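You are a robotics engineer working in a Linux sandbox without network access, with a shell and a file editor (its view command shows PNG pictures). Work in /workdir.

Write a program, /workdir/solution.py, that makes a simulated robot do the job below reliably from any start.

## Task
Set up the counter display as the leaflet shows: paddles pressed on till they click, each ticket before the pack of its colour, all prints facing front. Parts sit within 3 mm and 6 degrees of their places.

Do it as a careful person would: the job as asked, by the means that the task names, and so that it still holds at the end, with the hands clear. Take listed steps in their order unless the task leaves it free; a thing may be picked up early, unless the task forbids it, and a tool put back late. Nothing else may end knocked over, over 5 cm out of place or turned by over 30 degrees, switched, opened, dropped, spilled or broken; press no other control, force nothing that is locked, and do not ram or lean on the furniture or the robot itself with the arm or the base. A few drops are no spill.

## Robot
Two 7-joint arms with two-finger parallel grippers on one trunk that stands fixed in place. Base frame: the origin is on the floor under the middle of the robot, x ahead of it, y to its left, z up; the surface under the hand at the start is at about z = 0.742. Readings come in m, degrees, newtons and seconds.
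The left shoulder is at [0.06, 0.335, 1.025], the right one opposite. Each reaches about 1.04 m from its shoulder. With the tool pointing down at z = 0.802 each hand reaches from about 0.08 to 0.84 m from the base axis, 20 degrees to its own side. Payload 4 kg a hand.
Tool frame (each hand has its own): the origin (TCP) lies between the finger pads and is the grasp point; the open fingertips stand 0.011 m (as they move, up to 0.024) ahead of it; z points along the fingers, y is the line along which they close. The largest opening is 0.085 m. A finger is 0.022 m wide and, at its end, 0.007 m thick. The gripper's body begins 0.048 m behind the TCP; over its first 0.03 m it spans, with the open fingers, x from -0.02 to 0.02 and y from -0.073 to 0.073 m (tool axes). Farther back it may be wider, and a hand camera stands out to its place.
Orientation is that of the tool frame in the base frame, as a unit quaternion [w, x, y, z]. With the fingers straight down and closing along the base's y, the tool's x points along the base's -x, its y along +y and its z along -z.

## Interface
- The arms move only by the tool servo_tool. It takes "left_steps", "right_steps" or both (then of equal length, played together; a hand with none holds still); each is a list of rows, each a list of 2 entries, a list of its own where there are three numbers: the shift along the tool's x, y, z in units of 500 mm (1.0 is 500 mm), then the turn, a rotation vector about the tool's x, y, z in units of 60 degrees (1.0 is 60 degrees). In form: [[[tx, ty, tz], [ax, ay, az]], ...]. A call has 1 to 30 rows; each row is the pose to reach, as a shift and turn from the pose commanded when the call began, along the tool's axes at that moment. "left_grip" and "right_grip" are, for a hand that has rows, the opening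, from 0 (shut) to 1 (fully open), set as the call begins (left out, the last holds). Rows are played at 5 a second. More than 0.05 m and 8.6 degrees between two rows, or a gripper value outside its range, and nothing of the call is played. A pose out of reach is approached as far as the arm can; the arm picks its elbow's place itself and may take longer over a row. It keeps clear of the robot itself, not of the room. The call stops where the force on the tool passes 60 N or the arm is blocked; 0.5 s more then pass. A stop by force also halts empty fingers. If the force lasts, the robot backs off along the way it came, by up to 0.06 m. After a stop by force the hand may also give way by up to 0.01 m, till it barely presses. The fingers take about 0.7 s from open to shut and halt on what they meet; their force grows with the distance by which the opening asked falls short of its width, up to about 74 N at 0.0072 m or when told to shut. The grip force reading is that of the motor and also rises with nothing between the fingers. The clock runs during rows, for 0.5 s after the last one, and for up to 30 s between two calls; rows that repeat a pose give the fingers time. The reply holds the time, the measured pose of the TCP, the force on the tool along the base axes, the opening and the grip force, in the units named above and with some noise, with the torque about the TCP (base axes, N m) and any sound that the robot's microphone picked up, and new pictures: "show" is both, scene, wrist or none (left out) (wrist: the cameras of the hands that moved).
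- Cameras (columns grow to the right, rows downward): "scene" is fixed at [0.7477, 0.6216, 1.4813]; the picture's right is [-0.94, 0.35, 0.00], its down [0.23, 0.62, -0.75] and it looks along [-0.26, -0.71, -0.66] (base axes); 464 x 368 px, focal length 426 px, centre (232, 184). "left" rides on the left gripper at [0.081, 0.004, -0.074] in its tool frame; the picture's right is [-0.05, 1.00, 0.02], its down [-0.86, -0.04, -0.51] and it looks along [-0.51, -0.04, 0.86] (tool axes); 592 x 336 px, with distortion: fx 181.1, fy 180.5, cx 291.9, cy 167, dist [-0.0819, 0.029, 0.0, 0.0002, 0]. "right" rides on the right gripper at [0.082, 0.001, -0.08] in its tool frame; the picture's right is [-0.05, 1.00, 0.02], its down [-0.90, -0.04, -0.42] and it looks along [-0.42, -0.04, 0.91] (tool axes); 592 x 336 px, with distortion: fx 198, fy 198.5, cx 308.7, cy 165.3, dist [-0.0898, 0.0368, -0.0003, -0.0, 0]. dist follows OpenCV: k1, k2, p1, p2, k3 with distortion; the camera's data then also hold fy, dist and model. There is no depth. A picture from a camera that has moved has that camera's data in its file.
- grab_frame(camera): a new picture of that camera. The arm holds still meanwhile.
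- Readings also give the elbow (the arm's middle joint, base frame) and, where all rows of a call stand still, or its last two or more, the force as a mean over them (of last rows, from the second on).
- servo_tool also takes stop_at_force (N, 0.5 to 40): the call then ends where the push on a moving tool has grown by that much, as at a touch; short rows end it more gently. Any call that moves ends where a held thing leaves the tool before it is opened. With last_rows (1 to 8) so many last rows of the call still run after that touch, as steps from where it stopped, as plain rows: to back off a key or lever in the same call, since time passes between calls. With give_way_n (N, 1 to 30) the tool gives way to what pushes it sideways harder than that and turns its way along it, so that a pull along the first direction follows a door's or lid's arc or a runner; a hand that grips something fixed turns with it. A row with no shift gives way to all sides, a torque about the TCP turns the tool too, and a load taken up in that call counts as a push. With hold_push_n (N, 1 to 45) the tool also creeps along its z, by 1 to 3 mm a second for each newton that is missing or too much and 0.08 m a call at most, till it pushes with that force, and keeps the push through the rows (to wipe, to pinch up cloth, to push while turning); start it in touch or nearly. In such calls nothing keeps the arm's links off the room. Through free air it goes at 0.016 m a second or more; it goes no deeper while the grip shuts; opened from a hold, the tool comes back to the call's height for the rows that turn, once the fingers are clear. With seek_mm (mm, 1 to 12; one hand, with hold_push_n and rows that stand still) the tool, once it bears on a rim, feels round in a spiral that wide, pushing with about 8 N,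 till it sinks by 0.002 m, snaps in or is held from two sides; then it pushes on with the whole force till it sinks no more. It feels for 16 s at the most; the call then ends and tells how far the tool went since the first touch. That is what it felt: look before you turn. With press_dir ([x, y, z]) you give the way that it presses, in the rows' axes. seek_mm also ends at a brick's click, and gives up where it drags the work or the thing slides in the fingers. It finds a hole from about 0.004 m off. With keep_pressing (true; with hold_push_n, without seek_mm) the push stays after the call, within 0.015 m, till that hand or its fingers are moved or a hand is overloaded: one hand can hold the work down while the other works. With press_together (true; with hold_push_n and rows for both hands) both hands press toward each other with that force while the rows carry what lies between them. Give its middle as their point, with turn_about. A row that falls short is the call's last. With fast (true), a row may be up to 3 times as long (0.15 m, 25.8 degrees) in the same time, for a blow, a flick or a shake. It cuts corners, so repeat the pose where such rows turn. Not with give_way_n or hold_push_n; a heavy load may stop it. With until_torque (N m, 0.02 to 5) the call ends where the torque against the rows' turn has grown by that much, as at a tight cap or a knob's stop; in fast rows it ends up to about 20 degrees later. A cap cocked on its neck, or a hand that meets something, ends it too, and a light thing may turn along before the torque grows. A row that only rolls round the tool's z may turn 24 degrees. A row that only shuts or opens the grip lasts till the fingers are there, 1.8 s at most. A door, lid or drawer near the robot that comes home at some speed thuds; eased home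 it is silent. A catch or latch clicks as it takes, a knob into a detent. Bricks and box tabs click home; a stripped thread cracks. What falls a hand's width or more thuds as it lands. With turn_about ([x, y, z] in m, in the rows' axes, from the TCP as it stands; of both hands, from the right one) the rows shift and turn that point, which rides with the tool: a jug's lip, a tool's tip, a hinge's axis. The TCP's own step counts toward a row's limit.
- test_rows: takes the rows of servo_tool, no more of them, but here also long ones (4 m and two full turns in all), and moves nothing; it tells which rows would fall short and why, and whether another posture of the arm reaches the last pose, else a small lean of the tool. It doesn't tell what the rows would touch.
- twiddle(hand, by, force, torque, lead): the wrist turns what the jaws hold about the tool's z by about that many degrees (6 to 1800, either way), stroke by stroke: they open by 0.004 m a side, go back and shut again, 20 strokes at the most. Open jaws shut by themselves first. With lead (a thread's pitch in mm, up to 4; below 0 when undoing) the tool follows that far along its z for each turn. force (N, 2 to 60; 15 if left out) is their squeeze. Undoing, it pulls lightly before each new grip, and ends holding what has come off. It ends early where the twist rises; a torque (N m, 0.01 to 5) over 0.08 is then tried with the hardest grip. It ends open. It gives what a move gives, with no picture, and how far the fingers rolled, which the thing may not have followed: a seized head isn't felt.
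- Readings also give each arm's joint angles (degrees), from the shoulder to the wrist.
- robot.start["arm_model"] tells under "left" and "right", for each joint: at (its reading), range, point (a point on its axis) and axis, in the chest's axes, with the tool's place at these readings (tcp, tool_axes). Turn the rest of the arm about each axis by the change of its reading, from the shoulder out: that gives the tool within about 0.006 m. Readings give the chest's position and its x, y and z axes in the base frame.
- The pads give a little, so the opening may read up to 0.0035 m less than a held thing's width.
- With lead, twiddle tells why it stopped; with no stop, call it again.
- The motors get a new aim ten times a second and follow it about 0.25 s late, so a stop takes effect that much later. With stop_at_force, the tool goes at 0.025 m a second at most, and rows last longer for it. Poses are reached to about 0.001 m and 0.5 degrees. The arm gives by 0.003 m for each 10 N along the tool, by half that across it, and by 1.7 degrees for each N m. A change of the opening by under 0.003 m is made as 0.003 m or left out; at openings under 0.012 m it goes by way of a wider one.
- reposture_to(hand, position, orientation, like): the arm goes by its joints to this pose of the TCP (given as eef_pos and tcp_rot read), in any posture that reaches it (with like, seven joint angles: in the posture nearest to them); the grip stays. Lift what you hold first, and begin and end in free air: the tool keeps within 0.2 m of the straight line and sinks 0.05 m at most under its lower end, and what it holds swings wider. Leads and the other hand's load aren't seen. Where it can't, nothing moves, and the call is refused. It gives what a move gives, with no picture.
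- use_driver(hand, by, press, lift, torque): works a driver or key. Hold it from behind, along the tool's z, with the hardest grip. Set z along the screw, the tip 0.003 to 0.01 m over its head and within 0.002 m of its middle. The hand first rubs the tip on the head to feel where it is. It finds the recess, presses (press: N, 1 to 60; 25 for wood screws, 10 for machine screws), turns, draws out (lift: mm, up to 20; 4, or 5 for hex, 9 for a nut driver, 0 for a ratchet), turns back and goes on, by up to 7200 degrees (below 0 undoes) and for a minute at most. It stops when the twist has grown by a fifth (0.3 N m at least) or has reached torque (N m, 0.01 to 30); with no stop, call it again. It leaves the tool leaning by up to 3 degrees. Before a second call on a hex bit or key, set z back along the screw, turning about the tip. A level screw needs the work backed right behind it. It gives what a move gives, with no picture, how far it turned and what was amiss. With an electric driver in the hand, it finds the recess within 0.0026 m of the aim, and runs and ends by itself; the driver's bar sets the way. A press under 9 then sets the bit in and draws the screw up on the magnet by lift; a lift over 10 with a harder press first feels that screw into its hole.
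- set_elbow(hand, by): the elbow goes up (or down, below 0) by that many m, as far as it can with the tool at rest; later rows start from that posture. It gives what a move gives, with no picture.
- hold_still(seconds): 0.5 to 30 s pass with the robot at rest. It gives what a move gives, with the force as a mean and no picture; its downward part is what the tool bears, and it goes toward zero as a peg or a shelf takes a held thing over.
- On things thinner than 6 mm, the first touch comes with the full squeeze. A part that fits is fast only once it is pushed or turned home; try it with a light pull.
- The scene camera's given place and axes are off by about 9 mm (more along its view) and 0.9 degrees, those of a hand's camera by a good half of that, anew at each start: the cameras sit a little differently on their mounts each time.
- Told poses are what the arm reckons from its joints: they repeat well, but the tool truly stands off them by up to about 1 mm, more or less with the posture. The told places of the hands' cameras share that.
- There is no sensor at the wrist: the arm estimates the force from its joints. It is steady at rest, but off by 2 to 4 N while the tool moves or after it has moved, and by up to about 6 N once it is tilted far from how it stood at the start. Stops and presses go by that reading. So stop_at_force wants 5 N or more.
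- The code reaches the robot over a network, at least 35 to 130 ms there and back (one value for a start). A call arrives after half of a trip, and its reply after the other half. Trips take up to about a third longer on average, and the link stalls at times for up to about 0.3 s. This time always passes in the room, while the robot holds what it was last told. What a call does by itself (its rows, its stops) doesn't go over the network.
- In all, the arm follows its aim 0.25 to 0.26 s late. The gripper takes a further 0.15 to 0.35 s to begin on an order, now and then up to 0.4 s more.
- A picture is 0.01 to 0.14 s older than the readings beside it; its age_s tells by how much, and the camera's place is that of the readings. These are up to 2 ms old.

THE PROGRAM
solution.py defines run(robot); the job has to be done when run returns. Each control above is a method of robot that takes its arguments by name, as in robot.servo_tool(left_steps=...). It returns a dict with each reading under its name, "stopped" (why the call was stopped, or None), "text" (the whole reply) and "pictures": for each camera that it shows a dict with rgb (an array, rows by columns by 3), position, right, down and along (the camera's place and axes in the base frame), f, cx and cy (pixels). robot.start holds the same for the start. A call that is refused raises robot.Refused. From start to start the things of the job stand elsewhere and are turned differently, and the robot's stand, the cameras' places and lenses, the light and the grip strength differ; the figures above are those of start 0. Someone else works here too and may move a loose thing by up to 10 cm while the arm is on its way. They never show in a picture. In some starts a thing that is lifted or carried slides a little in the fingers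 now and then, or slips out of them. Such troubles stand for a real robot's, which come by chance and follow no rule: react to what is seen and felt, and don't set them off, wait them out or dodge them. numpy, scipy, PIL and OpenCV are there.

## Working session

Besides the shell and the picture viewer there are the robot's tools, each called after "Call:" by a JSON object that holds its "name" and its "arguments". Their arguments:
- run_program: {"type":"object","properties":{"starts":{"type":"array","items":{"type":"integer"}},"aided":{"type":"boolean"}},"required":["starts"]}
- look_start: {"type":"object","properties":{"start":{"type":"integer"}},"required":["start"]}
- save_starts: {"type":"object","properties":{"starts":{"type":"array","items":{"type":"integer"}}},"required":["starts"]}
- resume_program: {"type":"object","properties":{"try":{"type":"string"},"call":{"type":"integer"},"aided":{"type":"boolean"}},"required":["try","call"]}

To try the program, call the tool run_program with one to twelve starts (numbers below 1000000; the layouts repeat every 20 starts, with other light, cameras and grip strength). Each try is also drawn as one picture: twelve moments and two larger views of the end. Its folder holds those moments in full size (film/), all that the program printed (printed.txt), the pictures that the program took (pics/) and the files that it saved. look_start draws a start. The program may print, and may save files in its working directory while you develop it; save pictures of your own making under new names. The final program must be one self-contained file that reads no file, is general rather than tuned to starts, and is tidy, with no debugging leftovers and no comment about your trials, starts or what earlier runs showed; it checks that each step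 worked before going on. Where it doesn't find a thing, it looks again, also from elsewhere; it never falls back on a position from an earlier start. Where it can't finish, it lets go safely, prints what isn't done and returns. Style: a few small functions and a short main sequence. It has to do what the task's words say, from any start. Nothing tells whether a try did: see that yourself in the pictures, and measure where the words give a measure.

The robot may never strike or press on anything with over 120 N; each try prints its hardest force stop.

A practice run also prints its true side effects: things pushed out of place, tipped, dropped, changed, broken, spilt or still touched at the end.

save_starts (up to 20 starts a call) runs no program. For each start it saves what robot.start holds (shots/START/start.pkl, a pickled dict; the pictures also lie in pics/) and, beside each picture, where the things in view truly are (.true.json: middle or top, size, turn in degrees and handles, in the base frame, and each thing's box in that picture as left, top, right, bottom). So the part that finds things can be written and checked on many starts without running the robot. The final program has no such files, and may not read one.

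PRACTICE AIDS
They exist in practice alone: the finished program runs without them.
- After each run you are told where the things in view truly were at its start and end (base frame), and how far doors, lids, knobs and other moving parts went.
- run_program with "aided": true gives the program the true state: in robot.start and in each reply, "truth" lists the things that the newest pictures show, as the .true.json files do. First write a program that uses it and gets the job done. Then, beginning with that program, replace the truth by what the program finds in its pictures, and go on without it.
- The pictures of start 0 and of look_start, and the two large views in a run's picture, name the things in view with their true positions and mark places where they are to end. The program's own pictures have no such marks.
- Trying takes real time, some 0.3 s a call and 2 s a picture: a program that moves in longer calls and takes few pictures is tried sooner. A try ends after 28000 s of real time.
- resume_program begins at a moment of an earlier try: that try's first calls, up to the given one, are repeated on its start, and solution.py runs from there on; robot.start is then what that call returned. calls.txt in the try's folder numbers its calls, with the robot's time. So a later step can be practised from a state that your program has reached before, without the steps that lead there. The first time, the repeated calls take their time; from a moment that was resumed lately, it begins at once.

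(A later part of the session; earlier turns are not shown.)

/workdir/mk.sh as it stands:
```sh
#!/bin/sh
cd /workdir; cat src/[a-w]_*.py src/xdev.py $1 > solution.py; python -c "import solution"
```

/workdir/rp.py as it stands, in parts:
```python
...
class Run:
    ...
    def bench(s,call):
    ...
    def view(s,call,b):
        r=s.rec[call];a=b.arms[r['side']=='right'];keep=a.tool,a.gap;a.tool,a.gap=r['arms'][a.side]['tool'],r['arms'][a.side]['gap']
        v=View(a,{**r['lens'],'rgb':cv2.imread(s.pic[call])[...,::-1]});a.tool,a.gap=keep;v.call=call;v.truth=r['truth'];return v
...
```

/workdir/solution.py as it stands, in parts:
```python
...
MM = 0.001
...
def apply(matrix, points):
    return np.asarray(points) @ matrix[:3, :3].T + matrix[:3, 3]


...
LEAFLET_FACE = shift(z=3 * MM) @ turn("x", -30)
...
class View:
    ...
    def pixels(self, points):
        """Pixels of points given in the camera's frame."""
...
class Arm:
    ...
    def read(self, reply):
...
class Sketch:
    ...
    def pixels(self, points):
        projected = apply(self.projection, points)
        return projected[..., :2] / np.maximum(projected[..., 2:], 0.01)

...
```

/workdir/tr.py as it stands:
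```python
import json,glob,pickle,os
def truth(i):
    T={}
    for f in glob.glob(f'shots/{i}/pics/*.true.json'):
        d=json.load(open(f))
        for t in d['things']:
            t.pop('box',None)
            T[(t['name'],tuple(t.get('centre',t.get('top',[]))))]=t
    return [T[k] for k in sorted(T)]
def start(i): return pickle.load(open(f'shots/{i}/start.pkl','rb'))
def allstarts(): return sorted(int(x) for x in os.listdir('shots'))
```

```bash
cd /workdir && cat src/h_setup.py; sed -n 53,70p src/b_models.py; grep -n "def seats" -A22 src/*.py | cut -d- -f3- | cut -c1-140
```

```text
# ---------------------------------------------------------------- getting to know the place

def find_base(bench):
    """The base's rough pose, from the first pictures or else from further ones."""
    counter = np.array([0.55, 0, 0.75])

    def views():
        for arm in bench.arms:
            yield View(arm, bench.robot.start["pictures"][arm.side])
        for x, arm in itertools.product((0.55, 0.4, 0.7), bench.arms):
            bench.park(bench.other(arm))
            bench.travel(arm, arm.gaze((x, 0.12 * arm.outward, counter[2]), 0, 0.38))
            yield arm.look()

    for view in views():
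        place, support = spot_base(view, bench.base_shape, counter, 0.35, range(-190, 11, 4))
        if support > 0.66:
            return shift(*place[:3, 3]) @ turn("z", heading(place))
    raise Trouble("the display base was not found")


def base_views(bench, arm):
    """Pictures of the base from several sides, each with the pose at which it shows the base."""
    bench.park(bench.other(arm))
    middle, seen = bench.base[:3, 3], []
    ahead = np.arctan2(*(middle - arm.shoulder)[1::-1]) / DEG
    for yaw, distance, pitch, aside in ((15, 0.27, 28, 0), (60, 0.21, -12, 0.07), (130, 0.17, 0, 0),
                                        (195, 0.21, 0, -0.07), (275, 0.24, 8, 0)):
        bench.travel(arm, arm.gaze(middle + (0, aside, 0), ahead + arm.outward * yaw, distance, pitch))
        view = arm.look()
        place, support = spot_base(view, bench.base_shape, middle, 0.06, heading(bench.base) + np.arange(-3, 4, 3))
        log('base view %.2f' % support)  # DEV
        if support > 0.55:
            seen.append((view, place))
    if len(seen) < 3:
        raise Trouble(f"the {arm.side} camera does not show the base clearly")
    return seen


def calibrate(bench, seen, far_views):
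    """Solve for how the cameras truly sit, the base's pose and the kit's scale."""
    views = [view for view, _ in seen] + far_views
    shown = np.array([inv(view.camera) @ place for view, place in seen])
    spread = np.r_[[0.03] * 3, 1e-4, 1e-4, 0.05, [0.004, 0.004, 0.01, 0.012, 0.012, 0.012] * 2, 0.04]

    def relatives(x, slack):
        mounts = [twist(x[6:]), twist(x[12:])]
        sized = bench.base @ twist(x) @ np.diag([1 + x[18]] * 3 + [1])
        return np.array([inv(shift(*off) @ view.told @ mounts[bench.arms.index(view.arm)]) @ sized
                         for view, off in zip(views, slack.reshape(-1, 3))])

    def errors(x):
        error = relatives(x * spread, np.zeros(3 * len(seen))) / (1 + x[18] * spread[18]) - shown
        return np.r_[(error[:, :3] * (100, 100, 100, 1000)).ravel(), x]

    rough = least_squares(errors, np.zeros(19), loss="soft_l1").x * spread
    fine, support = fit([(view, bench.base_shape, ()) for view in views], lambda x: relatives(rough + x[:19], x[19:]),
                        np.r_[spread, [0.0008] * 3 * len(views)], (4, 4, 3, 3, 2, 2, 1.5))
    if support < 0.55:
        raise Trouble("the pictures of the base do not agree")
    x = rough + fine[:19]
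    log('calibrated', support, x * 1000, 'slack', fine[19:].std() * 1000)  # DEV
    bench.base, bench.scale = bench.base @ twist(x), bench.scale * (1 + x[18])
    for arm, error in zip(bench.arms, (x[6:], x[12:])):
        arm.mount_error = twist(error)


def balance_colours(bench, views):
    """Take each camera's grey from the base's teeth."""
    teeth = apply(bench.base, bench.scale * box(range(-96, 97, SLOT_PITCH), (-53.7, 63.1), [15.4]))
    for arm in bench.arms:
        colours = np.vstack([view.values(view.rgb, teeth) for view in views if view.arm is arm])
        arm.grey = np.float32(np.nanmedian(colours, 0) / TOOTH_COLOUR)


def find_leaflet(bench, views):
    """The pose of the leaflet, which stands behind the base, and its support."""
    middle = bench.base[:3, 3] + (0.25, 0, 0)
    layers = Layers(views, "white", middle - 0.55, middle + 0.55, 4 * MM)
    place, = distinct(scan(layers, LEAFLET, np.eye(4), bench.table, range(-136, -43, 2), 1), 1)
    return refine(views, LEAFLET, place, (10, 10, 2, 1, 0.2, 3), (6, 5, 4, 3, 2))


def read_order(bench, arm, views):
    """The packs' colours from left to right, as the leaflet's view from above shows them."""
    panel = box(np.arange(*PLAN_PANEL[0]), [0], np.arange(*PLAN_PANEL[1])) * MM
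    target = bench.base[:3, 3] + (0.3, -0.06, 0.1)
    for yaw in (0, -15, 15, -30):
        bench.travel(arm, arm.gaze(target, yaw, 0.33, 35))
        views = views + [arm.look()]
        place, support = find_leaflet(bench, views)
        if support > 0.55:
            bench.leaflet, points = place, apply(place @ LEAFLET_FACE, panel)
            spots = {colour: panel[views[-1].shades(points, colour) > 0.5, 0] for colour in PACKS}
            log('leaflet %.2f' % support, {c: len(x) for c, x in spots.items()})  # DEV
            if min(map(len, spots.values())) > 30:
                return sorted(PACKS, key=lambda colour: np.median(spots[colour]))
            target = points.mean(0) + (0, 0, 0.06)
    raise Trouble("the leaflet could not be read")


def seats(order, scale):
    """Every part's seat, in the order of the leaflet's steps."""
    borders, rows = lanes(order)
    places = ([(DIVIDER, x, DIVIDER_Y, 90) for x in borders[::-1]]
              + [(PADDLE, x, stud_y - 16, 0) for _, x, stud_y in rows[::-1]]
              + [(FENCE, 0, FENCE_Y, 0)]
              + [(pack(colour), x, PACK_FRONT_Y + PACKS[colour][1] / 2, 0) for colour, x, _ in rows]
              + [(ticket(colour), x, TICKET_Y, 0) for colour, x, _ in rows]
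              + [(SIGN, 0, SIGN_Y, 0)])
    return [Seat(kind, shift(x * scale, y * scale) @ turn("z", yaw)) for kind, x, y, yaw in places]


def get_ready(bench):
    """Look over the counter, read the leaflet and find the parts."""
    bench.base = find_base(bench)
    seen, surveys = [], {}
    for arm in bench.arms:
        seen += base_views(bench, arm)
        surveys[arm.outward] = look_round(bench, arm, bench.board(arm.outward))
    calibrate(bench, seen, surveys[1] + surveys[-1])
    balance_colours(bench, [view for view, _ in seen])
    order = read_order(bench, bench.arms[1], [seen[0][0], surveys[1][0], surveys[-1][0]])
    log('order', order)  # DEV
    bench.base_shape, bench.seats = Shape(base_solids(order), bench.scale), seats(order, bench.scale)
    shapes = {seat.kind: Shape(seat.kind.solids, bench.scale) for seat in bench.seats}
    bench.parts = [Part(seat.kind, shapes[seat.kind], -1 if seat.kind.prints else 1) for seat in bench.seats]
    for side, views in surveys.items():
        identify(bench, views, bench.board(side), [part for part in bench.parts if part.side == side])
SIGN = Kind("sign", "red", [box((-110, 110), (-2, 2), (100, 162))] + [rod(x, 0, 3.7, (0, 100)) for x in POSTS],
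            [("y", (x, 0, 142), 4) for x in (0, -45, 45, -90, 90)] + [("x", (x, 0, 72), 7.4) for x in POSTS]
            + [("z", (x, 0, 131), 62) for x in (0, -45, 45)],
            28, SIGN_PRINTS)
LEAFLET_FACE = shift(z=3 * MM) @ turn("x", -30)
LEAFLET = Shape([apply(LEAFLET_FACE, box((-210, 210), (0, 1), (0, 300)) * MM)], 1, 6 * MM)
PLAN_PANEL = (105, 198), (38, 62)


def lanes(order):
    """For packs in this order: the dividers' x, and each lane's colour, middle x and stud y."""
    widths = [SLOT_PITCH * np.ceil(PACKS[colour][0] / SLOT_PITCH) for colour in order]
    borders = FIRST_SLOT + np.cumsum([0] + widths)
    return borders, [(colour, border + width / 2, PACKS[colour][1] - 27.75)
                     for colour, border, width in zip(order, borders, widths)]


def base_solids(order=()):
src/h_setup.py:104:def seats(order, scale):
    """Every part's seat, in the order of the leaflet's steps."""
    borders, rows = lanes(order)
    places = ([(DIVIDER, x, DIVIDER_Y, 90) for x in borders[::-1]]
              + [(PADDLE, x, stud_y - 16, 0) for _, x, stud_y in rows[::-1]]
              + [(FENCE, 0, FENCE_Y, 0)]
              + [(pack(colour), x, PACK_FRONT_Y + PACKS[colour][1] / 2, 0) for colour, x, _ in rows]
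              + [(ticket(colour), x, TICKET_Y, 0) for colour, x, _ in rows]
              + [(SIGN, 0, SIGN_Y, 0)])
    return [Seat(kind, shift(x * scale, y * scale) @ turn("z", yaw)) for kind, x, y, yaw in places]


def get_ready(bench):
    """Look over the counter, read the leaflet and find the parts."""
    bench.base = find_base(bench)
    seen, surveys = [], {}
    for arm in bench.arms:
        seen += base_views(bench, arm)
        surveys[arm.outward] = look_round(bench, arm, bench.board(arm.outward))
    calibrate(bench, seen, surveys[1] + surveys[-1])
    balance_colours(bench, [view for view, _ in seen])
    order = read_order(bench, bench.arms[1], [seen[0][0], surveys[1][0], surveys[-1][0]])
    log('order', order)  # DEV
```

```bash
cd /workdir && diff -r src src_v10 && grep -c "def settled" solution.py; python - <<'E'
from rp import *
R=Run('023_start151');b=R.bench(max(c for c in R.rec if c<130));v=R.view(82,b)
xs,zs=np.meshgrid(np.arange(-210,210,.35),np.arange(300,0,-.35))
pts=apply(b.leaflet@LEAFLET_FACE,np.c_[xs.ravel(),0*xs.ravel(),zs.ravel()]*MM)
px=v.pixels(apply(inv(v.camera),pts)).reshape(*xs.shape,2).astype('f4')
cv2.imwrite('pics/leaf.png',cv2.remap(cv2.imread(R.pic[82]),px[...,0],px[...,1],cv2.INTER_CUBIC))
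E
```

```text
1
```

View /workdir/pics/leaf.png

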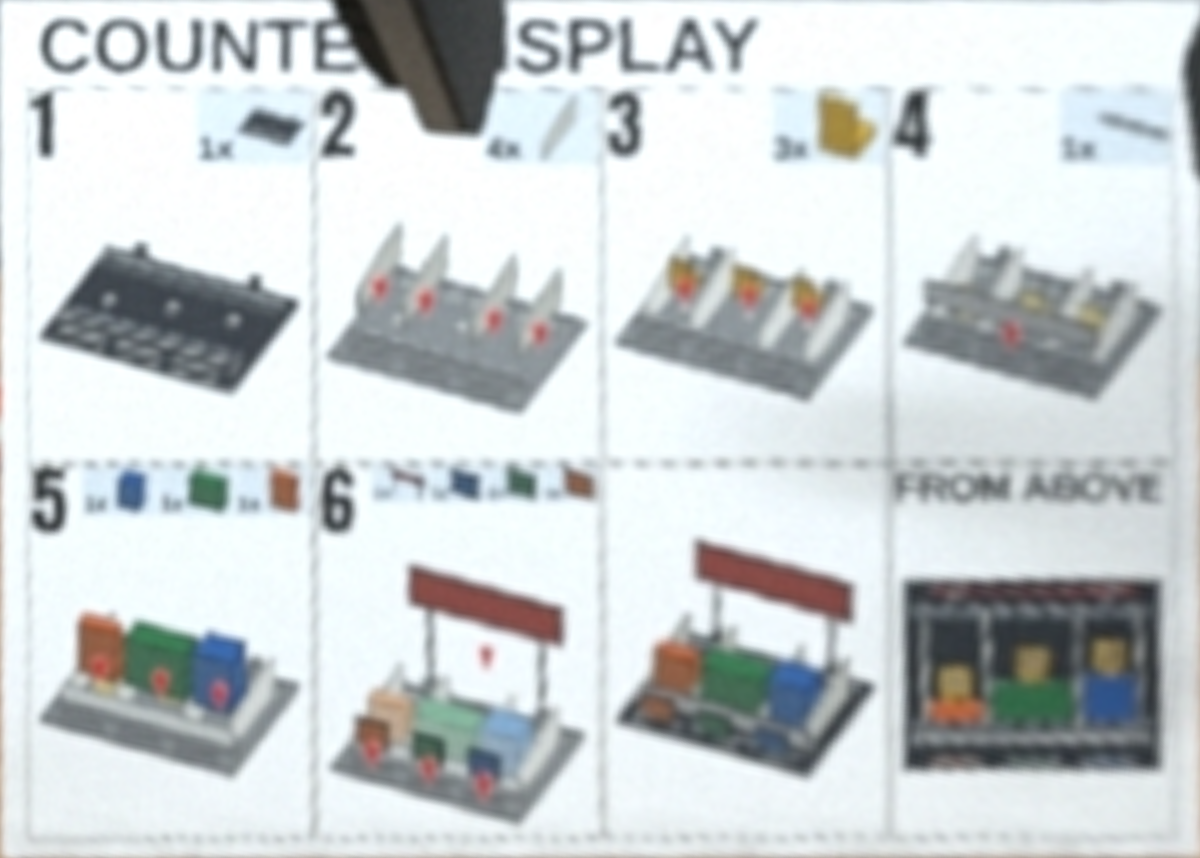

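```bash
cd /workdir && ./mk.sh && export OMP_NUM_THREADS=1 && (python mock.py 11 > /tmp/m11.txt 2>&1 & python mock.py 4 > /tmp/m4.txt 2>&1; wait); tail -3 /tmp/m11.txt /tmp/m4.txt 2>/dev/null | cut -c1-160; for f in /tmp/m11.txt /tmp/m4.txt; do tail -n 3 $f | cut -c1-160; grep -c CRASH $f; done
cat fin.sh; ./fin.sh; wc -l solution.py; grep -n "DEV\|\blog(\|hook(\|\bwhere(part\|open(\|pickle\|truth" solution.py; awk 'length>120' solution.py | wc -l; python - <<'E'
import ast,builtins,collections,re
src=open('/workdir/solution.py').read();t=ast.parse(src)
stores=set(dir(builtins));loads=collections.Counter()
for n in ast.walk(t):
    if isinstance(n,ast.Name): (loads.update([n.id]) if isinstance(n.ctx,ast.Load) else stores.add(n.id))
    elif isinstance(n,(ast.FunctionDef,ast.ClassDef)): stores.add(n.name)
    elif isinstance(n,ast.arg): stores.add(n.arg)
    elif isinstance(n,ast.alias): stores.add((n.asname or n.name).split('.')[0])
    elif isinstance(n,ast.ExceptHandler) and n.name: stores.add(n.name)
    elif isinstance(n,ast.Attribute): loads.update(['.'+n.attr])
print('undefined',[k for k in loads if k[0]!='.' and k not in stores])
print('unused',[k for k in stores-set(dir(builtins)) if not loads[k] and not loads['.'+k]])
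print('longest',sorted(((n.end_lineno-n.lineno+1,n.name) for n in ast.walk(t) if isinstance(n,ast.FunctionDef)),reverse=True)[:6])
E
grep -n "#" solution.py | grep -v "# -----" | cut -c1-150
```

```text
The display is set up.
sim 855 s, cpu 195 s hits 12
blue tick [ 80 -92  -1] 0; cell pack [-80 -37  -1] -0; divider [112   5  -1] 90; divider [48  5 -1] 90; divider [-48   5  -1] 90; divider [-112    5   -1] 90; f
0
The display is set up.
sim 865 s, cpu 214 s hits 15
blue tick [ 80 -92  -1] -0; cell pack [-80 -37  -1] 0; divider [48  5 -1] 90; divider [112   5  -1] 90; divider [-112    5   -1] 90; divider [-48   5  -1] 90; f
0
#!/bin/sh
# final build: no DEV lines, no xdev
cd /workdir; cat src/[a-w]_*.py | grep -v '# DEV' > solution.py; python -c "import solution"
1946 solution.py
302:        return np.clip(0.6 * np.log((rgb / grey).min(2) + 0.05) + 0.45, 0, 1)
0
undefined []
unused ['_', '__lt__', 'run', '__init__']
longest [(25, 'calibrate'), (23, 'travel'), (23, 'fit'), (22, 'posture'), (21, 'scan'), (21, 'press_home')]
191:# Each part stands on z = 0 and is gripped along y; its front is -y. The kit's scale is measured.
210:    grips: list         # (closing axis, point between the pads, width)
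211:    guide: float        # height of what guides it into its seat
212:    prints: tuple = ()  # (face: -1 front or 1 back; width, bottom and top as shares of the face; paleness)
731:    goal: np.ndarray            # in the base's frame
743:    side: int                   # on which side of the base it is supplied
744:    place: np.ndarray = None    # None while it is held or lost
750:    tried: tuple = ()           # grasps that have not brought it to its seat
768:        self.concern = None     # the part being worked on
769:        self.shoves = []        # the points toward which parts have been pushed
912:STANDING, LYING = (2, 2, 0.3, 2, 0.3, 3), (3, 3, 3, 5, 5, 5)    # how free a fit is, in mm and degrees
1371:    hold: np.ndarray        # the tool's pose in the part's frame
1373:    lever: np.ndarray       # from the pads to the part's centre of mass
1374:    style: Style            # the same for grasps that differ only in depth
1376:    openings: tuple = ()    # one for each place at which it has been tried
1642:    steps = np.diag((0.005, 0.005, 7, 6 * part.kind.is_soft))    # in a light grip the fingertips can tilt
```

```bash
cd /workdir && ./fin.sh && grep -c DEV solution.py; wc -l solution.py; cp solution.py final_v10.py; md5sum solution.py
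```

```text
0
1946 solution.py
869c51e47473d2bf7ec9e0b54c980ef1  solution.py
```

Call:
{"name": "run_program", "arguments": {"starts": [160,161,162,163,164,165,166,167,168,169,170,171]}}

```text
start 160: the program ran to its end; ended at 1242 s after 666 calls; force stops 0; side effects: none; picture: runs/025_start160/film.png
truly, at the start (base frame, m): divider middle [0.589, 0.237, 0.776], turned 65.0 degrees; divider middle [0.59, 0.207, 0.776], turned 68.0 degrees; divider middle [0.575, 0.17, 0.776], turned 68.0 degrees; divider middle [0.56, 0.132, 0.776], turned 68.0 degrees; cell pack middle [0.514, -0.48, 0.789], turned 143.0 degrees; orange ticket middle [0.364, -0.496, 0.771], turned 75.0 degrees; tea light pack middle [0.504, -0.375, 0.787], turned 48.0 degrees; green ticket middle [0.456, -0.351, 0.771], turned 85.0 degrees; night bulb pack middle [0.45, -0.546, 0.79], turned -176.0 degrees; blue ticket middle [0.407, -0.398, 0.771], turned 64.0 degrees; front fence middle [0.7, 0.098, 0.767], turned 68.0 degrees; header sign middle [0.592, -0.496, 0.827], turned -113.0 degrees; paddle middle [0.503, 0.09, 0.773], turned -92.0 degrees; paddle middle [0.547, 0.082, 0.773], turned -12.0 degrees; paddle middle [0.617, 0.046, 0.773], turned -53.0 degrees; divider board middle [0.612, 0.133, 0.751], turned -112.0 degrees
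truly, at the end (base frame, m): divider middle [0.6, -0.05, 0.78], turned -110.0 degrees; divider middle [0.578, -0.108, 0.78], turned -110.0 degrees; divider middle [0.548, -0.194, 0.78], turned -110.0 degrees; divider middle [0.527, -0.252, 0.78], turned -110.0 degrees; cell pack middle [0.552, -0.065, 0.793], turned -110.0 degrees; orange ticket middle [0.503, -0.047, 0.774], turned -109.0 degrees; tea light pack middle [0.535, -0.142, 0.791], turned -109.0 degrees; green ticket middle [0.477, -0.12, 0.774], turned -110.0 degrees; night bulb pack middle [0.513, -0.214, 0.794], turned -110.0 degrees; blue ticket middle [0.451, -0.191, 0.774], turned -110.0 degrees; front fence middle [0.5, -0.129, 0.771], turned -110.0 degrees; header sign middle [0.635, -0.177, 0.831], turned -110.0 degrees; paddle middle [0.568, -0.153, 0.777], turned -110.0 degrees; paddle middle [0.576, -0.074, 0.777], turned -110.0 degrees; paddle middle [0.549, -0.227, 0.777], turned -110.0 degrees; goods board middle [0.501, -0.458, 0.759], turned -113.0 degrees
Setback: the sign is not in the hand
The display is set up.

start 161: the program ran to its end; ended at 1231 s after 629 calls; force stops 0; side effects: none; picture: runs/025_start161/film.png
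truly, at the start (base frame, m): divider middle [0.507, 0.212, 0.776], turned 106.0 degrees; divider middle [0.518, 0.192, 0.776], turned 107.0 degrees; divider middle [0.523, 0.144, 0.776], turned 107.0 degrees; divider middle [0.541, 0.118, 0.776], turned 108.0 degrees; cell pack middle [0.546, -0.488, 0.788], turned 109.0 degrees; orange ticket middle [0.437, -0.411, 0.77], turned 106.0 degrees; tea light pack middle [0.546, -0.398, 0.786], turned -85.0 degrees; green ticket middle [0.492, -0.564, 0.77], turned 105.0 degrees; night bulb pack middle [0.579, -0.568, 0.789], turned 34.0 degrees; blue ticket middle [0.447, -0.481, 0.77], turned 109.0 degrees; front fence middle [0.668, 0.178, 0.766], turned 108.0 degrees; header sign middle [0.656, -0.455, 0.825], turned -79.0 degrees; paddle middle [0.52, 0.053, 0.773], turned -46.0 degrees; paddle middle [0.544, 0.024, 0.764], turned -35.0 degrees; paddle middle [0.624, 0.07, 0.773], turned -75.0 degrees; goods board middle [0.563, -0.473, 0.759], turned -79.0 degrees
truly, at the end (base frame, m): divider middle [0.566, -0.063, 0.779], turned -76.0 degrees; divider middle [0.58, -0.12, 0.779], turned -76.0 degrees; divider middle [0.615, -0.264, 0.779], turned -76.0 degrees; divider middle [0.602, -0.207, 0.779], turned -76.0 degrees; cell pack middle [0.535, -0.101, 0.791], turned -77.0 degrees; orange ticket middle [0.486, -0.112, 0.774], turned -76.0 degrees; tea light pack middle [0.562, -0.17, 0.79], turned -77.0 degrees; green ticket middle [0.504, -0.184, 0.774], turned -76.0 degrees; night bulb pack middle [0.583, -0.241, 0.793], turned -76.0 degrees; blue ticket middle [0.522, -0.257, 0.774], turned -77.0 degrees; front fence middle [0.527, -0.179, 0.77], turned 104.0 degrees; header sign middle [0.665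, -0.145, 0.828], turned -76.0 degrees; goods board middle [0.563, -0.473, 0.759], turned -79.0 degrees
The display is set up.

start 162: the program ran to its end; ended at 1518 s after 815 calls; force stops 0; side effects: none; picture: runs/025_start162/film.png
truly, at the start (base frame, m): divider middle [0.605, 0.341, 0.769], turned 75.0 degrees; divider middle [0.616, 0.31, 0.769], turned 76.0 degrees; divider middle [0.606, 0.271, 0.769], turned 76.0 degrees; divider middle [0.596, 0.232, 0.769], turned 76.0 degrees; cell pack middle [0.55, -0.388, 0.781], turned -113.0 degrees; orange ticket middle [0.529, -0.275, 0.763], turned -123.0 degrees; tea light pack middle [0.61, -0.286, 0.779], turned -53.0 degrees; green ticket middle [0.478, -0.402, 0.763], turned -124.0 degrees; night bulb pack middle [0.515, -0.454, 0.783], turned -90.0 degrees; blue ticket middle [0.467, -0.355, 0.763], turned 78.0 degrees; front fence middle [0.741, 0.216, 0.759], turned 76.0 degrees; header sign middle [0.679, -0.435, 0.82], turned -127.0 degrees; paddle middle [0.55, 0.16, 0.756], turned -109.0 degrees; paddle middle [0.598, 0.172, 0.756], turned -56.0 degrees; paddle middle [0.659, 0.173, 0.766], turned 73.0 degrees; divider board middle [0.648, 0.24, 0.742], turned -104.0 degrees
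truly, at the end (base frame, m): divider middle [0.659, 0.041, 0.772], turned -108.0 degrees; divider middle [0.64, -0.018, 0.772], turned -108.0 degrees; divider middle [0.591, -0.164, 0.772], turned -108.0 degrees; divider middle [0.61, -0.105, 0.772], turned -108.0 degrees; cell pack middle [0.612, 0.024, 0.785], turned -109.0 degrees; orange ticket middle [0.561, 0.042, 0.767], turned -108.0 degrees; tea light pack middle [0.595, -0.051, 0.783], turned -108.0 degrees; green ticket middle [0.537, -0.032, 0.767], turned -108.0 degrees; night bulb pack middle [0.575, -0.127, 0.786], turned -108.0 degrees; blue ticket middle [0.512, -0.106, 0.767], turned -108.0 degrees; front fence middle [0.56, -0.04, 0.763], turned -108.0 degrees; header sign middle [0.701, -0.087, 0.824], turned -108.0 degrees; goods board middle [0.582, -0.379, 0.751], turned -114.0 degrees
Setback: the blue ticket is not in the hand
Setback: the sign is not where it was
The display is set up.

start 163: the program ran to its end; ended at 1167 s after 633 calls; force stops 0; side effects: none; picture: runs/025_start163/film.png
truly, at the start (base frame, m): divider middle [0.64, 0.354, 0.77], turned 75.0 degrees; divider middle [0.628, 0.302, 0.77], turned 80.0 degrees; divider middle [0.616, 0.245, 0.77], turned 75.0 degrees; divider middle [0.613, 0.213, 0.77], turned 79.0 degrees; cell pack middle [0.563, -0.386, 0.782], turned -55.0 degrees; orange ticket middle [0.49, -0.295, 0.765], turned 86.0 degrees; tea light pack middle [0.564, -0.297, 0.781], turned -130.0 degrees; green ticket middle [0.477, -0.44, 0.765], turned 72.0 degrees; night bulb pack middle [0.56, -0.481, 0.784], turned 2.0 degrees; blue ticket middle [0.486, -0.365, 0.765], turned -103.0 degrees; front fence middle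 [0.756, 0.219, 0.761], turned 80.0 degrees; header sign middle [0.676, -0.41, 0.82], turned -103.0 degrees; paddle middle [0.552, 0.179, 0.758], turned -80.0 degrees; paddle middle [0.621, 0.138, 0.767], turned -26.0 degrees; paddle middle [0.678, 0.172, 0.767], turned -63.0 degrees; divider board middle [0.664, 0.235, 0.745], turned -100.0 degrees
truly, at the end (base frame, m): divider middle [0.638, -0.108, 0.774], turned -117.0 degrees; divider middle [0.611, -0.162, 0.774], turned -117.0 degrees; divider middle [0.679, -0.028, 0.774], turned -117.0 degrees; divider middle [0.707, 0.026, 0.774], turned -117.0 degrees; cell pack middle [0.658, 0.018, 0.786], turned -117.0 degrees; orange ticket middle [0.613, 0.041, 0.768], turned -117.0 degrees; tea light pack middle [0.632, -0.054, 0.784], turned -117.0 degrees; green ticket middle [0.578, -0.026, 0.768], turned -117.0 degrees; night bulb pack middle [0.601, -0.122, 0.788], turned -118.0 degrees; blue ticket middle [0.544, -0.093, 0.768], turned -117.0 degrees; front fence middle [0.6, -0.037, 0.765], turned -117.0 degrees; header sign middle [0.728, -0.103, 0.824], turned -117.0 degrees; goods board middle [0.582, -0.388, 0.753], turned -104.0 degrees
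The display is set up.

start 164: the program ran to its end; ended at 1189 s after 629 calls; force stops 0; side effects: none; picture: runs/025_start164/film.png
truly, at the start (base frame, m): divider middle [0.492, 0.441, 0.768], turned -85.0 degrees; divider middle [0.488, 0.387, 0.768], turned 95.0 degrees; divider middle [0.517, 0.344, 0.768], turned 95.0 degrees; divider middle [0.502, 0.318, 0.768], turned 95.0 degrees; cell pack middle [0.672, -0.265, 0.781], turned -106.0 degrees; orange ticket middle [0.546, -0.217, 0.762], turned 95.0 degrees; tea light pack middle [0.633, -0.197, 0.779], turned -168.0 degrees; green ticket middle [0.551, -0.288, 0.762], turned 85.0 degrees; night bulb pack middle [0.672, -0.337, 0.783], turned 19.0 degrees; blue ticket middle [0.586, -0.348, 0.762], turned 87.0 degrees; front fence middle [0.66, 0.34, 0.759], turned 93.0 degrees; header sign middle [0.769, -0.252, 0.82], turned -84.0 degrees; paddle middle [0.458, 0.234, 0.765], turned -106.0 degrees; paddle middle [0.539, 0.243, 0.765], turned -154.0 degrees; paddle middle [0.598, 0.23, 0.756], turned -85.0 degrees; divider board middle [0.549, 0.343, 0.742], turned -85.0 degrees
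truly, at the end (base frame, m): divider middle [0.63, -0.003, 0.772], turned -77.0 degrees; divider middle [0.644, -0.064, 0.772], turned -77.0 degrees; divider middle [0.608, 0.089, 0.772], turned -77.0 degrees; divider middle [0.593, 0.15, 0.772], turned -77.0 degrees; cell pack middle [0.562, 0.11, 0.785], turned -77.0 degrees; orange ticket middle [0.509, 0.097, 0.766], turned -77.0 degrees; tea light pack middle [0.588, 0.036, 0.783], turned -76.0 degrees; green ticket middle [0.527, 0.021, 0.766], turned -77.0 degrees; night bulb pack middle [0.61, -0.04, 0.786], turned -76.0 degrees; blue ticket middle [0.545, -0.055, 0.766], turned -77.0 degrees; front fence middle [0.552, 0.027, 0.762], turned -77.0 degrees; header sign middle [0.697, 0.061, 0.824], turned -77.0 degrees; paddle middle [0.587, 0.116, 0.769], turned -77.0 degrees; paddle middle [0.649, -0.03, 0.769], turned -77.0 degrees; paddle middle [0.624, 0.044, 0.769], turned -77.0 degrees; divider board middle [0.549, 0.343, 0.742], turned -85.0 degrees
The display is set up.

start 165: the program ran to its end; ended at 1048 s after 576 calls; force stops 0; side effects: none; picture: runs/025_start165/film.png
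truly, at the start (base frame, m): divider middle [0.5, 0.331, 0.766], turned 88.0 degrees; divider middle [0.499, 0.291, 0.766], turned 88.0 degrees; divider middle [0.499, 0.261, 0.766], turned 88.0 degrees; divider middle [0.504, 0.19, 0.766], turned 79.0 degrees; cell pack middle [0.436, -0.402, 0.778], turned 70.0 degrees; orange ticket middle [0.326, -0.471, 0.76], turned 94.0 degrees; tea light pack middle [0.463, -0.316, 0.776], turned -75.0 degrees; green ticket middle [0.359, -0.296, 0.76], turned 81.0 degrees; night bulb pack middle [0.411, -0.482, 0.779], turned 87.0 degrees; blue ticket middle [0.351, -0.356, 0.76], turned 83.0 degrees; front fence middle [0.639, 0.226, 0.756], turned 88.0 degrees; header sign middle [0.552, -0.41, 0.816], turned -101.0 degrees; paddle middle [0.456, 0.162, 0.763], turned -82.0 degrees; paddle middle [0.524, 0.134, 0.763], turned -92.0 degrees; paddle middle [0.581, 0.144, 0.763], turned 41.0 degrees; divider board middle [0.544, 0.229, 0.74], turned -92.0 degrees
truly, at the end (base frame, m): divider middle [0.48, -0.096, 0.769], turned -152.0 degrees; divider middle [0.614, -0.024, 0.769], turned -152.0 degrees; divider middle [0.56, -0.054, 0.769], turned -152.0 degrees; divider middle [0.427, -0.125, 0.769], turned -152.0 degrees; cell pack middle [0.569, -0.004, 0.782], turned -150.0 degrees; orange ticket middle [0.544, 0.042, 0.764], turned -151.0 degrees; tea light pack middle [0.506, -0.047, 0.78], turned -152.0 degrees; green ticket middle [0.477, 0.006, 0.764], turned -152.0 degrees; night bulb pack middle [0.441, -0.088, 0.783], turned -152.0 degrees; blue ticket middle [0.41, -0.03, 0.764], turned -152.0 degrees; front fence middle [0.489, -0.015, 0.76], turned -152.0 degrees; header sign middle [0.559, -0.147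, 0.82], turned -152.0 degrees; paddle middle [0.459, -0.122, 0.767], turned -152.0 degrees; paddle middle [0.523, -0.079, 0.767], turned -152.0 degrees; paddle middle [0.58, -0.027, 0.767], turned -152.0 degrees; goods board middle [0.456, -0.392, 0.748], turned -101.0 degrees
The display is set up.

start 166: the program ran to its end; ended at 1261 s after 651 calls; force stops 0; side effects: none; picture: runs/025_start166/film.png
truly, at the start (base frame, m): divider middle [0.493, 0.464, 0.767], turned 83.0 degrees; divider middle [0.486, 0.414, 0.767], turned 83.0 degrees; divider middle [0.484, 0.386, 0.767], turned 83.0 degrees; divider middle [0.479, 0.346, 0.767], turned 83.0 degrees; cell pack middle [0.622, -0.231, 0.779], turned -112.0 degrees; orange ticket middle [0.52, -0.175, 0.761], turned 96.0 degrees; tea light pack middle [0.602, -0.17, 0.777], turned 40.0 degrees; green ticket middle [0.534, -0.263, 0.761], turned 78.0 degrees; night bulb pack middle [0.629, -0.338, 0.78], turned 29.0 degrees; blue ticket middle [0.548, -0.343, 0.761], turned 96.0 degrees; front fence middle [0.622, 0.349, 0.757], turned 83.0 degrees; header sign middle [0.74, -0.228, 0.817], turned -84.0 degrees; paddle middle [0.422, 0.27, 0.764], turned 146.0 degrees; paddle middle [0.468, 0.267, 0.754], turned -113.0 degrees; paddle middle [0.544, 0.292, 0.764], turned -99.0 degrees; divider board middle [0.528, 0.36, 0.741], turned -97.0 degrees
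truly, at the end (base frame, m): divider middle [0.602, -0.048, 0.77], turned -79.0 degrees; divider middle [0.574, 0.1, 0.77], turned -79.0 degrees; divider middle [0.563, 0.159, 0.77], turned -79.0 degrees; divider middle [0.591, 0.011, 0.77], turned -79.0 degrees; cell pack middle [0.531, 0.123, 0.783], turned -79.0 degrees; tea light pack middle [0.553, 0.049, 0.781], turned -79.0 degrees; night bulb pack middle [0.571, -0.023, 0.784], turned -79.0 degrees; front fence middle [0.517, 0.043, 0.761], turned -79.0 degrees; header sign middle [0.658, 0.07, 0.82], turned -79.0 degrees; paddle middle [0.555, 0.127, 0.768], turned -79.0 degrees; paddle middle [0.608, -0.016, 0.768], turned -80.0 degrees; paddle middle [0.587, 0.057, 0.768], turned -79.0 degrees; divider board middle [0.528, 0.36, 0.741], turned -97.0 degrees
The display is set up.

start 167: the program ran to its end; ended at 1296 s after 693 calls; force stops 0; side effects: none; picture: runs/025_start167/film.png
truly, at the start (base frame, m): divider middle [0.59, 0.391, 0.778], turned 99.0 degrees; divider middle [0.607, 0.337, 0.778], turned 102.0 degrees; divider middle [0.624, 0.285, 0.778], turned 100.0 degrees; divider middle [0.637, 0.239, 0.778], turned 111.0 degrees; cell pack middle [0.719, -0.347, 0.79], turned 145.0 degrees; orange ticket middle [0.631, -0.282, 0.773], turned 95.0 degrees; tea light pack middle [0.704, -0.274, 0.788], turned -36.0 degrees; green ticket middle [0.653, -0.342, 0.773], turned 105.0 degrees; night bulb pack middle [0.746, -0.441, 0.792], turned -148.0 degrees; blue ticket middle [0.669, -0.446, 0.773], turned 110.0 degrees; front fence middle [0.755, 0.308, 0.769], turned 102.0 degrees; header sign middle [0.826, -0.322, 0.827], turned -77.0 degrees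; paddle middle [0.597, 0.183, 0.766], turned 85.0 degrees; paddle middle [0.647, 0.156, 0.766], turned -89.0 degrees; paddle middle [0.687, 0.222, 0.775], turned -165.0 degrees; divider board middle [0.664, 0.289, 0.753], turned -78.0 degrees
truly, at the end (base frame, m): divider middle [0.698, -0.05, 0.782], turned -67.0 degrees; divider middle [0.663, 0.032, 0.782], turned -67.0 degrees; divider middle [0.721, -0.105, 0.782], turned -67.0 degrees; divider middle [0.64, 0.086, 0.782], turned -67.0 degrees; cell pack middle [0.617, 0.044, 0.794], turned -67.0 degrees; orange ticket middle [0.57, 0.024, 0.776], turned -67.0 degrees; tea light pack middle [0.653, -0.021, 0.792], turned -67.0 degrees; green ticket middle [0.598, -0.044, 0.776], turned -67.0 degrees; night bulb pack middle [0.687, -0.088, 0.795], turned -66.0 degrees; blue ticket middle [0.627, -0.113, 0.776], turned -67.0 degrees; front fence middle [0.62, -0.035, 0.773], turned 113.0 degrees; header sign middle [0.754, 0.021, 0.831], turned -67.0 degrees; paddle middle [0.721, -0.073, 0.779], turned -67.0 degrees; paddle middle [0.685, -0.007, 0.779], turned -67.0 degrees; paddle middle [0.639, 0.053, 0.779], turned -67.0 degrees
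Setback: the sign does not sit in its place
The display is set up.

start 168: the program ran to its end; ended at 1240 s after 653 calls; force stops 0; side effects: none; picture: runs/025_start168/film.png
truly, at the start (base frame, m): divider middle [0.5, 0.199, 0.785], turned 88.0 degrees; divider middle [0.499, 0.157, 0.785], turned 88.0 degrees; divider middle [0.505, 0.101, 0.785], turned 92.0 degrees; divider middle [0.496, 0.073, 0.785], turned 88.0 degrees; cell pack middle [0.498, -0.533, 0.798], turned 146.0 degrees; orange ticket middle [0.39, -0.448, 0.779], turned -84.0 degrees; tea light pack middle [0.476, -0.454, 0.796], turned -7.0 degrees; green ticket middle [0.399, -0.607, 0.779], turned 98.0 degrees; night bulb pack middle [0.527, -0.603, 0.8], turned -148.0 degrees; blue ticket middle [0.398, -0.505, 0.779], turned 96.0 degrees; front fence middle [0.647, 0.089, 0.775], turned 88.0 degrees; header sign middle [0.615, -0.51, 0.838], turned -84.0 degrees; paddle middle [0.445, 0.031, 0.782], turned 90.0 degrees; paddle middle [0.502, 0.024, 0.782], turned 85.0 degrees; paddle middle [0.579, 0.014, 0.782], turned 87.0 degrees; divider board middle [0.547, 0.093, 0.758], turned -92.0 degrees
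truly, at the end (base frame, m): divider middle [0.536, -0.259, 0.789], turned -86.0 degrees; divider middle [0.541, -0.323, 0.789], turned -86.0 degrees; divider middle [0.529, -0.164, 0.789], turned -86.0 degrees; divider middle [0.525, -0.1, 0.789], turned -86.0 degrees; cell pack middle [0.487, -0.134, 0.802], turned -86.0 degrees; orange ticket middle [0.432, -0.138, 0.783], turned -86.0 degrees; tea light pack middle [0.502, -0.213, 0.8], turned -86.0 degrees; green ticket middle [0.437, -0.218, 0.783], turned -86.0 degrees; night bulb pack middle [0.511, -0.293, 0.804], turned -86.0 degrees; blue ticket middle [0.442, -0.297, 0.783], turned -86.0 degrees; front fence middle [0.462, -0.216, 0.779], turned -86.0 degrees; header sign middle [0.615, -0.205, 0.842], turned -86.0 degrees; paddle middle [0.551, -0.29, 0.786], turned -86.0 degrees; paddle middle [0.513, -0.132, 0.786], turned -86.0 degrees; paddle middle [0.538, -0.211, 0.786], turned -86.0 degrees; goods board middle [0.513, -0.52, 0.767], turned -84.0 degrees
Setback: the paddle is not where it was
The display is set up.

start 169: the program ran to its end; ended at 1139 s after 599 calls; force stops 0; side effects: none; picture: runs/025_start169/film.png
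truly, at the start (base frame, m): divider middle [0.527, 0.346, 0.778], turned 63.0 degrees; divider middle [0.507, 0.289, 0.778], turned 62.0 degrees; divider middle [0.492, 0.277, 0.778], turned 63.0 degrees; divider middle [0.468, 0.264, 0.778], turned 56.0 degrees; cell pack middle [0.396, -0.358, 0.79], turned -180.0 degrees; orange ticket middle [0.337, -0.48, 0.772], turned 107.0 degrees; tea light pack middle [0.377, -0.273, 0.788], turned 18.0 degrees; green ticket middle [0.356, -0.391, 0.772], turned 106.0 degrees; night bulb pack middle [0.449, -0.442, 0.791], turned 65.0 degrees; blue ticket middle [0.305, -0.34, 0.772], turned 109.0 degrees; front fence middle [0.607, 0.197, 0.769], turned 63.0 degrees; header sign middle [0.519, -0.349, 0.827], turned -77.0 degrees; paddle middle [0.396, 0.199, 0.775], turned 156.0 degrees; paddle middle [0.459, 0.203, 0.775], turned -135.0 degrees; paddle middle [0.516, 0.162, 0.775], turned 121.0 degrees; divider board middle [0.525, 0.238, 0.753], turned -117.0 degrees
truly, at the end (base frame, m): divider middle [0.479, -0.169, 0.782], turned -98.0 degrees; divider middle [0.508, 0.035, 0.782], turned -98.0 degrees; divider middle [0.5, -0.023, 0.782], turned -98.0 degrees; divider middle [0.487, -0.111, 0.782], turned -98.0 degrees; cell pack middle [0.466, 0.012, 0.794], turned -99.0 degrees; orange ticket middle [0.416, 0.019, 0.776], turned -98.0 degrees; tea light pack middle [0.464, -0.063, 0.792], turned -99.0 degrees; green ticket middle [0.405, -0.055, 0.776], turned -98.0 degrees; night bulb pack middle [0.457, -0.136, 0.795], turned -98.0 degrees; blue ticket middle [0.395, -0.127, 0.776], turned -98.0 degrees; front fence middle [0.429, -0.058, 0.772], turned -98.0 degrees; header sign middle [0.569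, -0.078, 0.831], turned -98.0 degrees; goods board middle [0.427, -0.371, 0.761], turned -77.0 degrees
The display is set up.

start 170: the program ran to its end; ended at 1368 s after 699 calls; force stops 0; side effects: none; picture: runs/025_start170/film.png
truly, at the start (base frame, m): divider middle [0.618, 0.252, 0.766], turned 103.0 degrees; divider middle [0.624, 0.231, 0.766], turned 99.0 degrees; divider middle [0.634, 0.192, 0.766], turned 109.0 degrees; divider middle [0.642, 0.124, 0.766], turned 100.0 degrees; cell pack middle [0.645, -0.435, 0.778], turned 29.0 degrees; orange ticket middle [0.538, -0.472, 0.76], turned 64.0 degrees; tea light pack middle [0.652, -0.379, 0.776], turned 36.0 degrees; green ticket middle [0.598, -0.363, 0.76], turned 78.0 degrees; night bulb pack middle [0.606, -0.529, 0.779], turned -31.0 degrees; blue ticket middle [0.549, -0.413, 0.76], turned -103.0 degrees; front fence middle [0.777, 0.188, 0.756], turned 103.0 degrees; header sign middle [0.751, -0.479, 0.815], turned -107.0 degrees; paddle middle [0.617, 0.045, 0.754], turned -114.0 degrees; paddle middle [0.673, 0.078, 0.763], turned -66.0 degrees; paddle middle [0.741, 0.075, 0.763], turned 141.0 degrees; divider board middle [0.686, 0.167, 0.741], turned -77.0 degrees
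truly, at the end (base frame, m): divider middle [0.662, -0.019, 0.769], turned -78.0 degrees; divider middle [0.675, -0.077, 0.769], turned -77.0 degrees; divider middle [0.694, -0.165, 0.769], turned -78.0 degrees; divider middle [0.707, -0.223, 0.769], turned -78.0 degrees; cell pack middle [0.631, -0.056, 0.782], turned -78.0 degrees; orange ticket middle [0.581, -0.067, 0.764], turned -78.0 degrees; tea light pack middle [0.655, -0.127, 0.78], turned -78.0 degrees; green ticket middle [0.597, -0.14, 0.764], turned -78.0 degrees; night bulb pack middle [0.675, -0.199, 0.783], turned -77.0 degrees; blue ticket middle [0.612, -0.212, 0.764], turned -78.0 degrees; front fence middle [0.62, -0.135, 0.76], turned 102.0 degrees; header sign middle [0.759, -0.104, 0.819], turned -78.0 degrees; paddle middle [0.712, -0.191, 0.767], turned -78.0 degrees; paddle middle [0.689, -0.12, 0.767], turned -78.0 degrees; paddle middle [0.655, -0.051, 0.767], turned -78.0 degrees; goods board middle [0.659, -0.452, 0.749], turned -107.0 degrees
The display is set up.

start 171: the program ran to its end; ended at 1124 s after 631 calls; force stops 0; side effects: none; picture: runs/025_start171/film.png
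truly, at the start (base frame, m): divider middle [0.53, 0.285, 0.772], turned 84.0 degrees; divider middle [0.527, 0.253, 0.772], turned 82.0 degrees; divider middle [0.523, 0.195, 0.772], turned 84.0 degrees; divider middle [0.519, 0.156, 0.772], turned 84.0 degrees; cell pack middle [0.57, -0.478, 0.784], turned -35.0 degrees; orange ticket middle [0.479, -0.379, 0.766], turned 99.0 degrees; tea light pack middle [0.557, -0.38, 0.782], turned -62.0 degrees; green ticket middle [0.465, -0.468, 0.766], turned 96.0 degrees; night bulb pack middle [0.544, -0.538, 0.785], turned 116.0 degrees; blue ticket middle [0.486, -0.524, 0.766], turned -97.0 degrees; front fence middle [0.659, 0.16, 0.763], turned 84.0 degrees; header sign middle [0.656, -0.448, 0.821], turned -84.0 degrees; paddle middle [0.481, 0.103, 0.769], turned -167.0 degrees; paddle middle [0.526, 0.091, 0.769], turned 84.0 degrees; paddle middle [0.567, 0.093, 0.76], turned -29.0 degrees; divider board middle [0.567, 0.17, 0.747], turned -96.0 degrees
truly, at the end (base frame, m): divider middle [0.658, -0.074, 0.776], turned -145.0 degrees; divider middle [0.609, -0.108, 0.776], turned -146.0 degrees; divider middle [0.536, -0.159, 0.776], turned -145.0 degrees; divider middle [0.487, -0.192, 0.776], turned -145.0 degrees; cell pack middle [0.612, -0.059, 0.788], turned -145.0 degrees; orange ticket middle [0.583, -0.017, 0.77], turned -146.0 degrees; tea light pack middle [0.556, -0.108, 0.786], turned -146.0 degrees; green ticket middle [0.522, -0.059, 0.77], turned -145.0 degrees; night bulb pack middle [0.497, -0.154, 0.789], turned -145.0 degrees; blue ticket middle [0.461, -0.102, 0.77], turned -145.0 degrees; front fence middle [0.536, -0.079, 0.766], turned -145.0 degrees; header sign middle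 [0.616, -0.196, 0.825], turned -145.0 degrees; paddle middle [0.519, -0.186, 0.773], turned -146.0 degrees; paddle middle [0.575, -0.137, 0.773], turned -145.0 degrees; paddle middle [0.626, -0.08, 0.773], turned -146.0 degrees; goods board middle [0.561, -0.458, 0.755], turned -84.0 degrees
Setback: the divider is not in the hand
The display is set up.
```

```bash
cd /workdir && ls runs/025_start166 runs/025_start166/film | tr '\n' ' '; grep -rl "truly" runs/025_start166 --include=*.txt --include=*.json | head; python - <<'E'
import glob,cv2,numpy as np,os
ims=[]
for s in range(160,172):
    f=sorted(glob.glob(f'/workdir/runs/025_start{s}/film/*'))
    im=cv2.imread(f[-1]);
    if s==160: print([os.path.basename(x) for x in f],im.shape)
E
```

```text
runs/025_start166: calls.txt film film.png pics printed.txt solution.py  runs/025_start166/film: 00_0s.png 01_42s.png 02_83s.png 03_124s.png 04_202s.png 05_285s.png 06_449s.png 07_622s.png 08_825s.png 09_965s.png 10_1133s.png 11_1261s.png ['00_0s.png', '01_41s.png', '02_85s.png', '03_129s.png', '04_219s.png', '05_308s.png', '06_385s.png', '07_536s.png', '08_745s.png', '09_925s.png', '10_1086s.png', '11_1242s.png'] (400, 640, 3)
```

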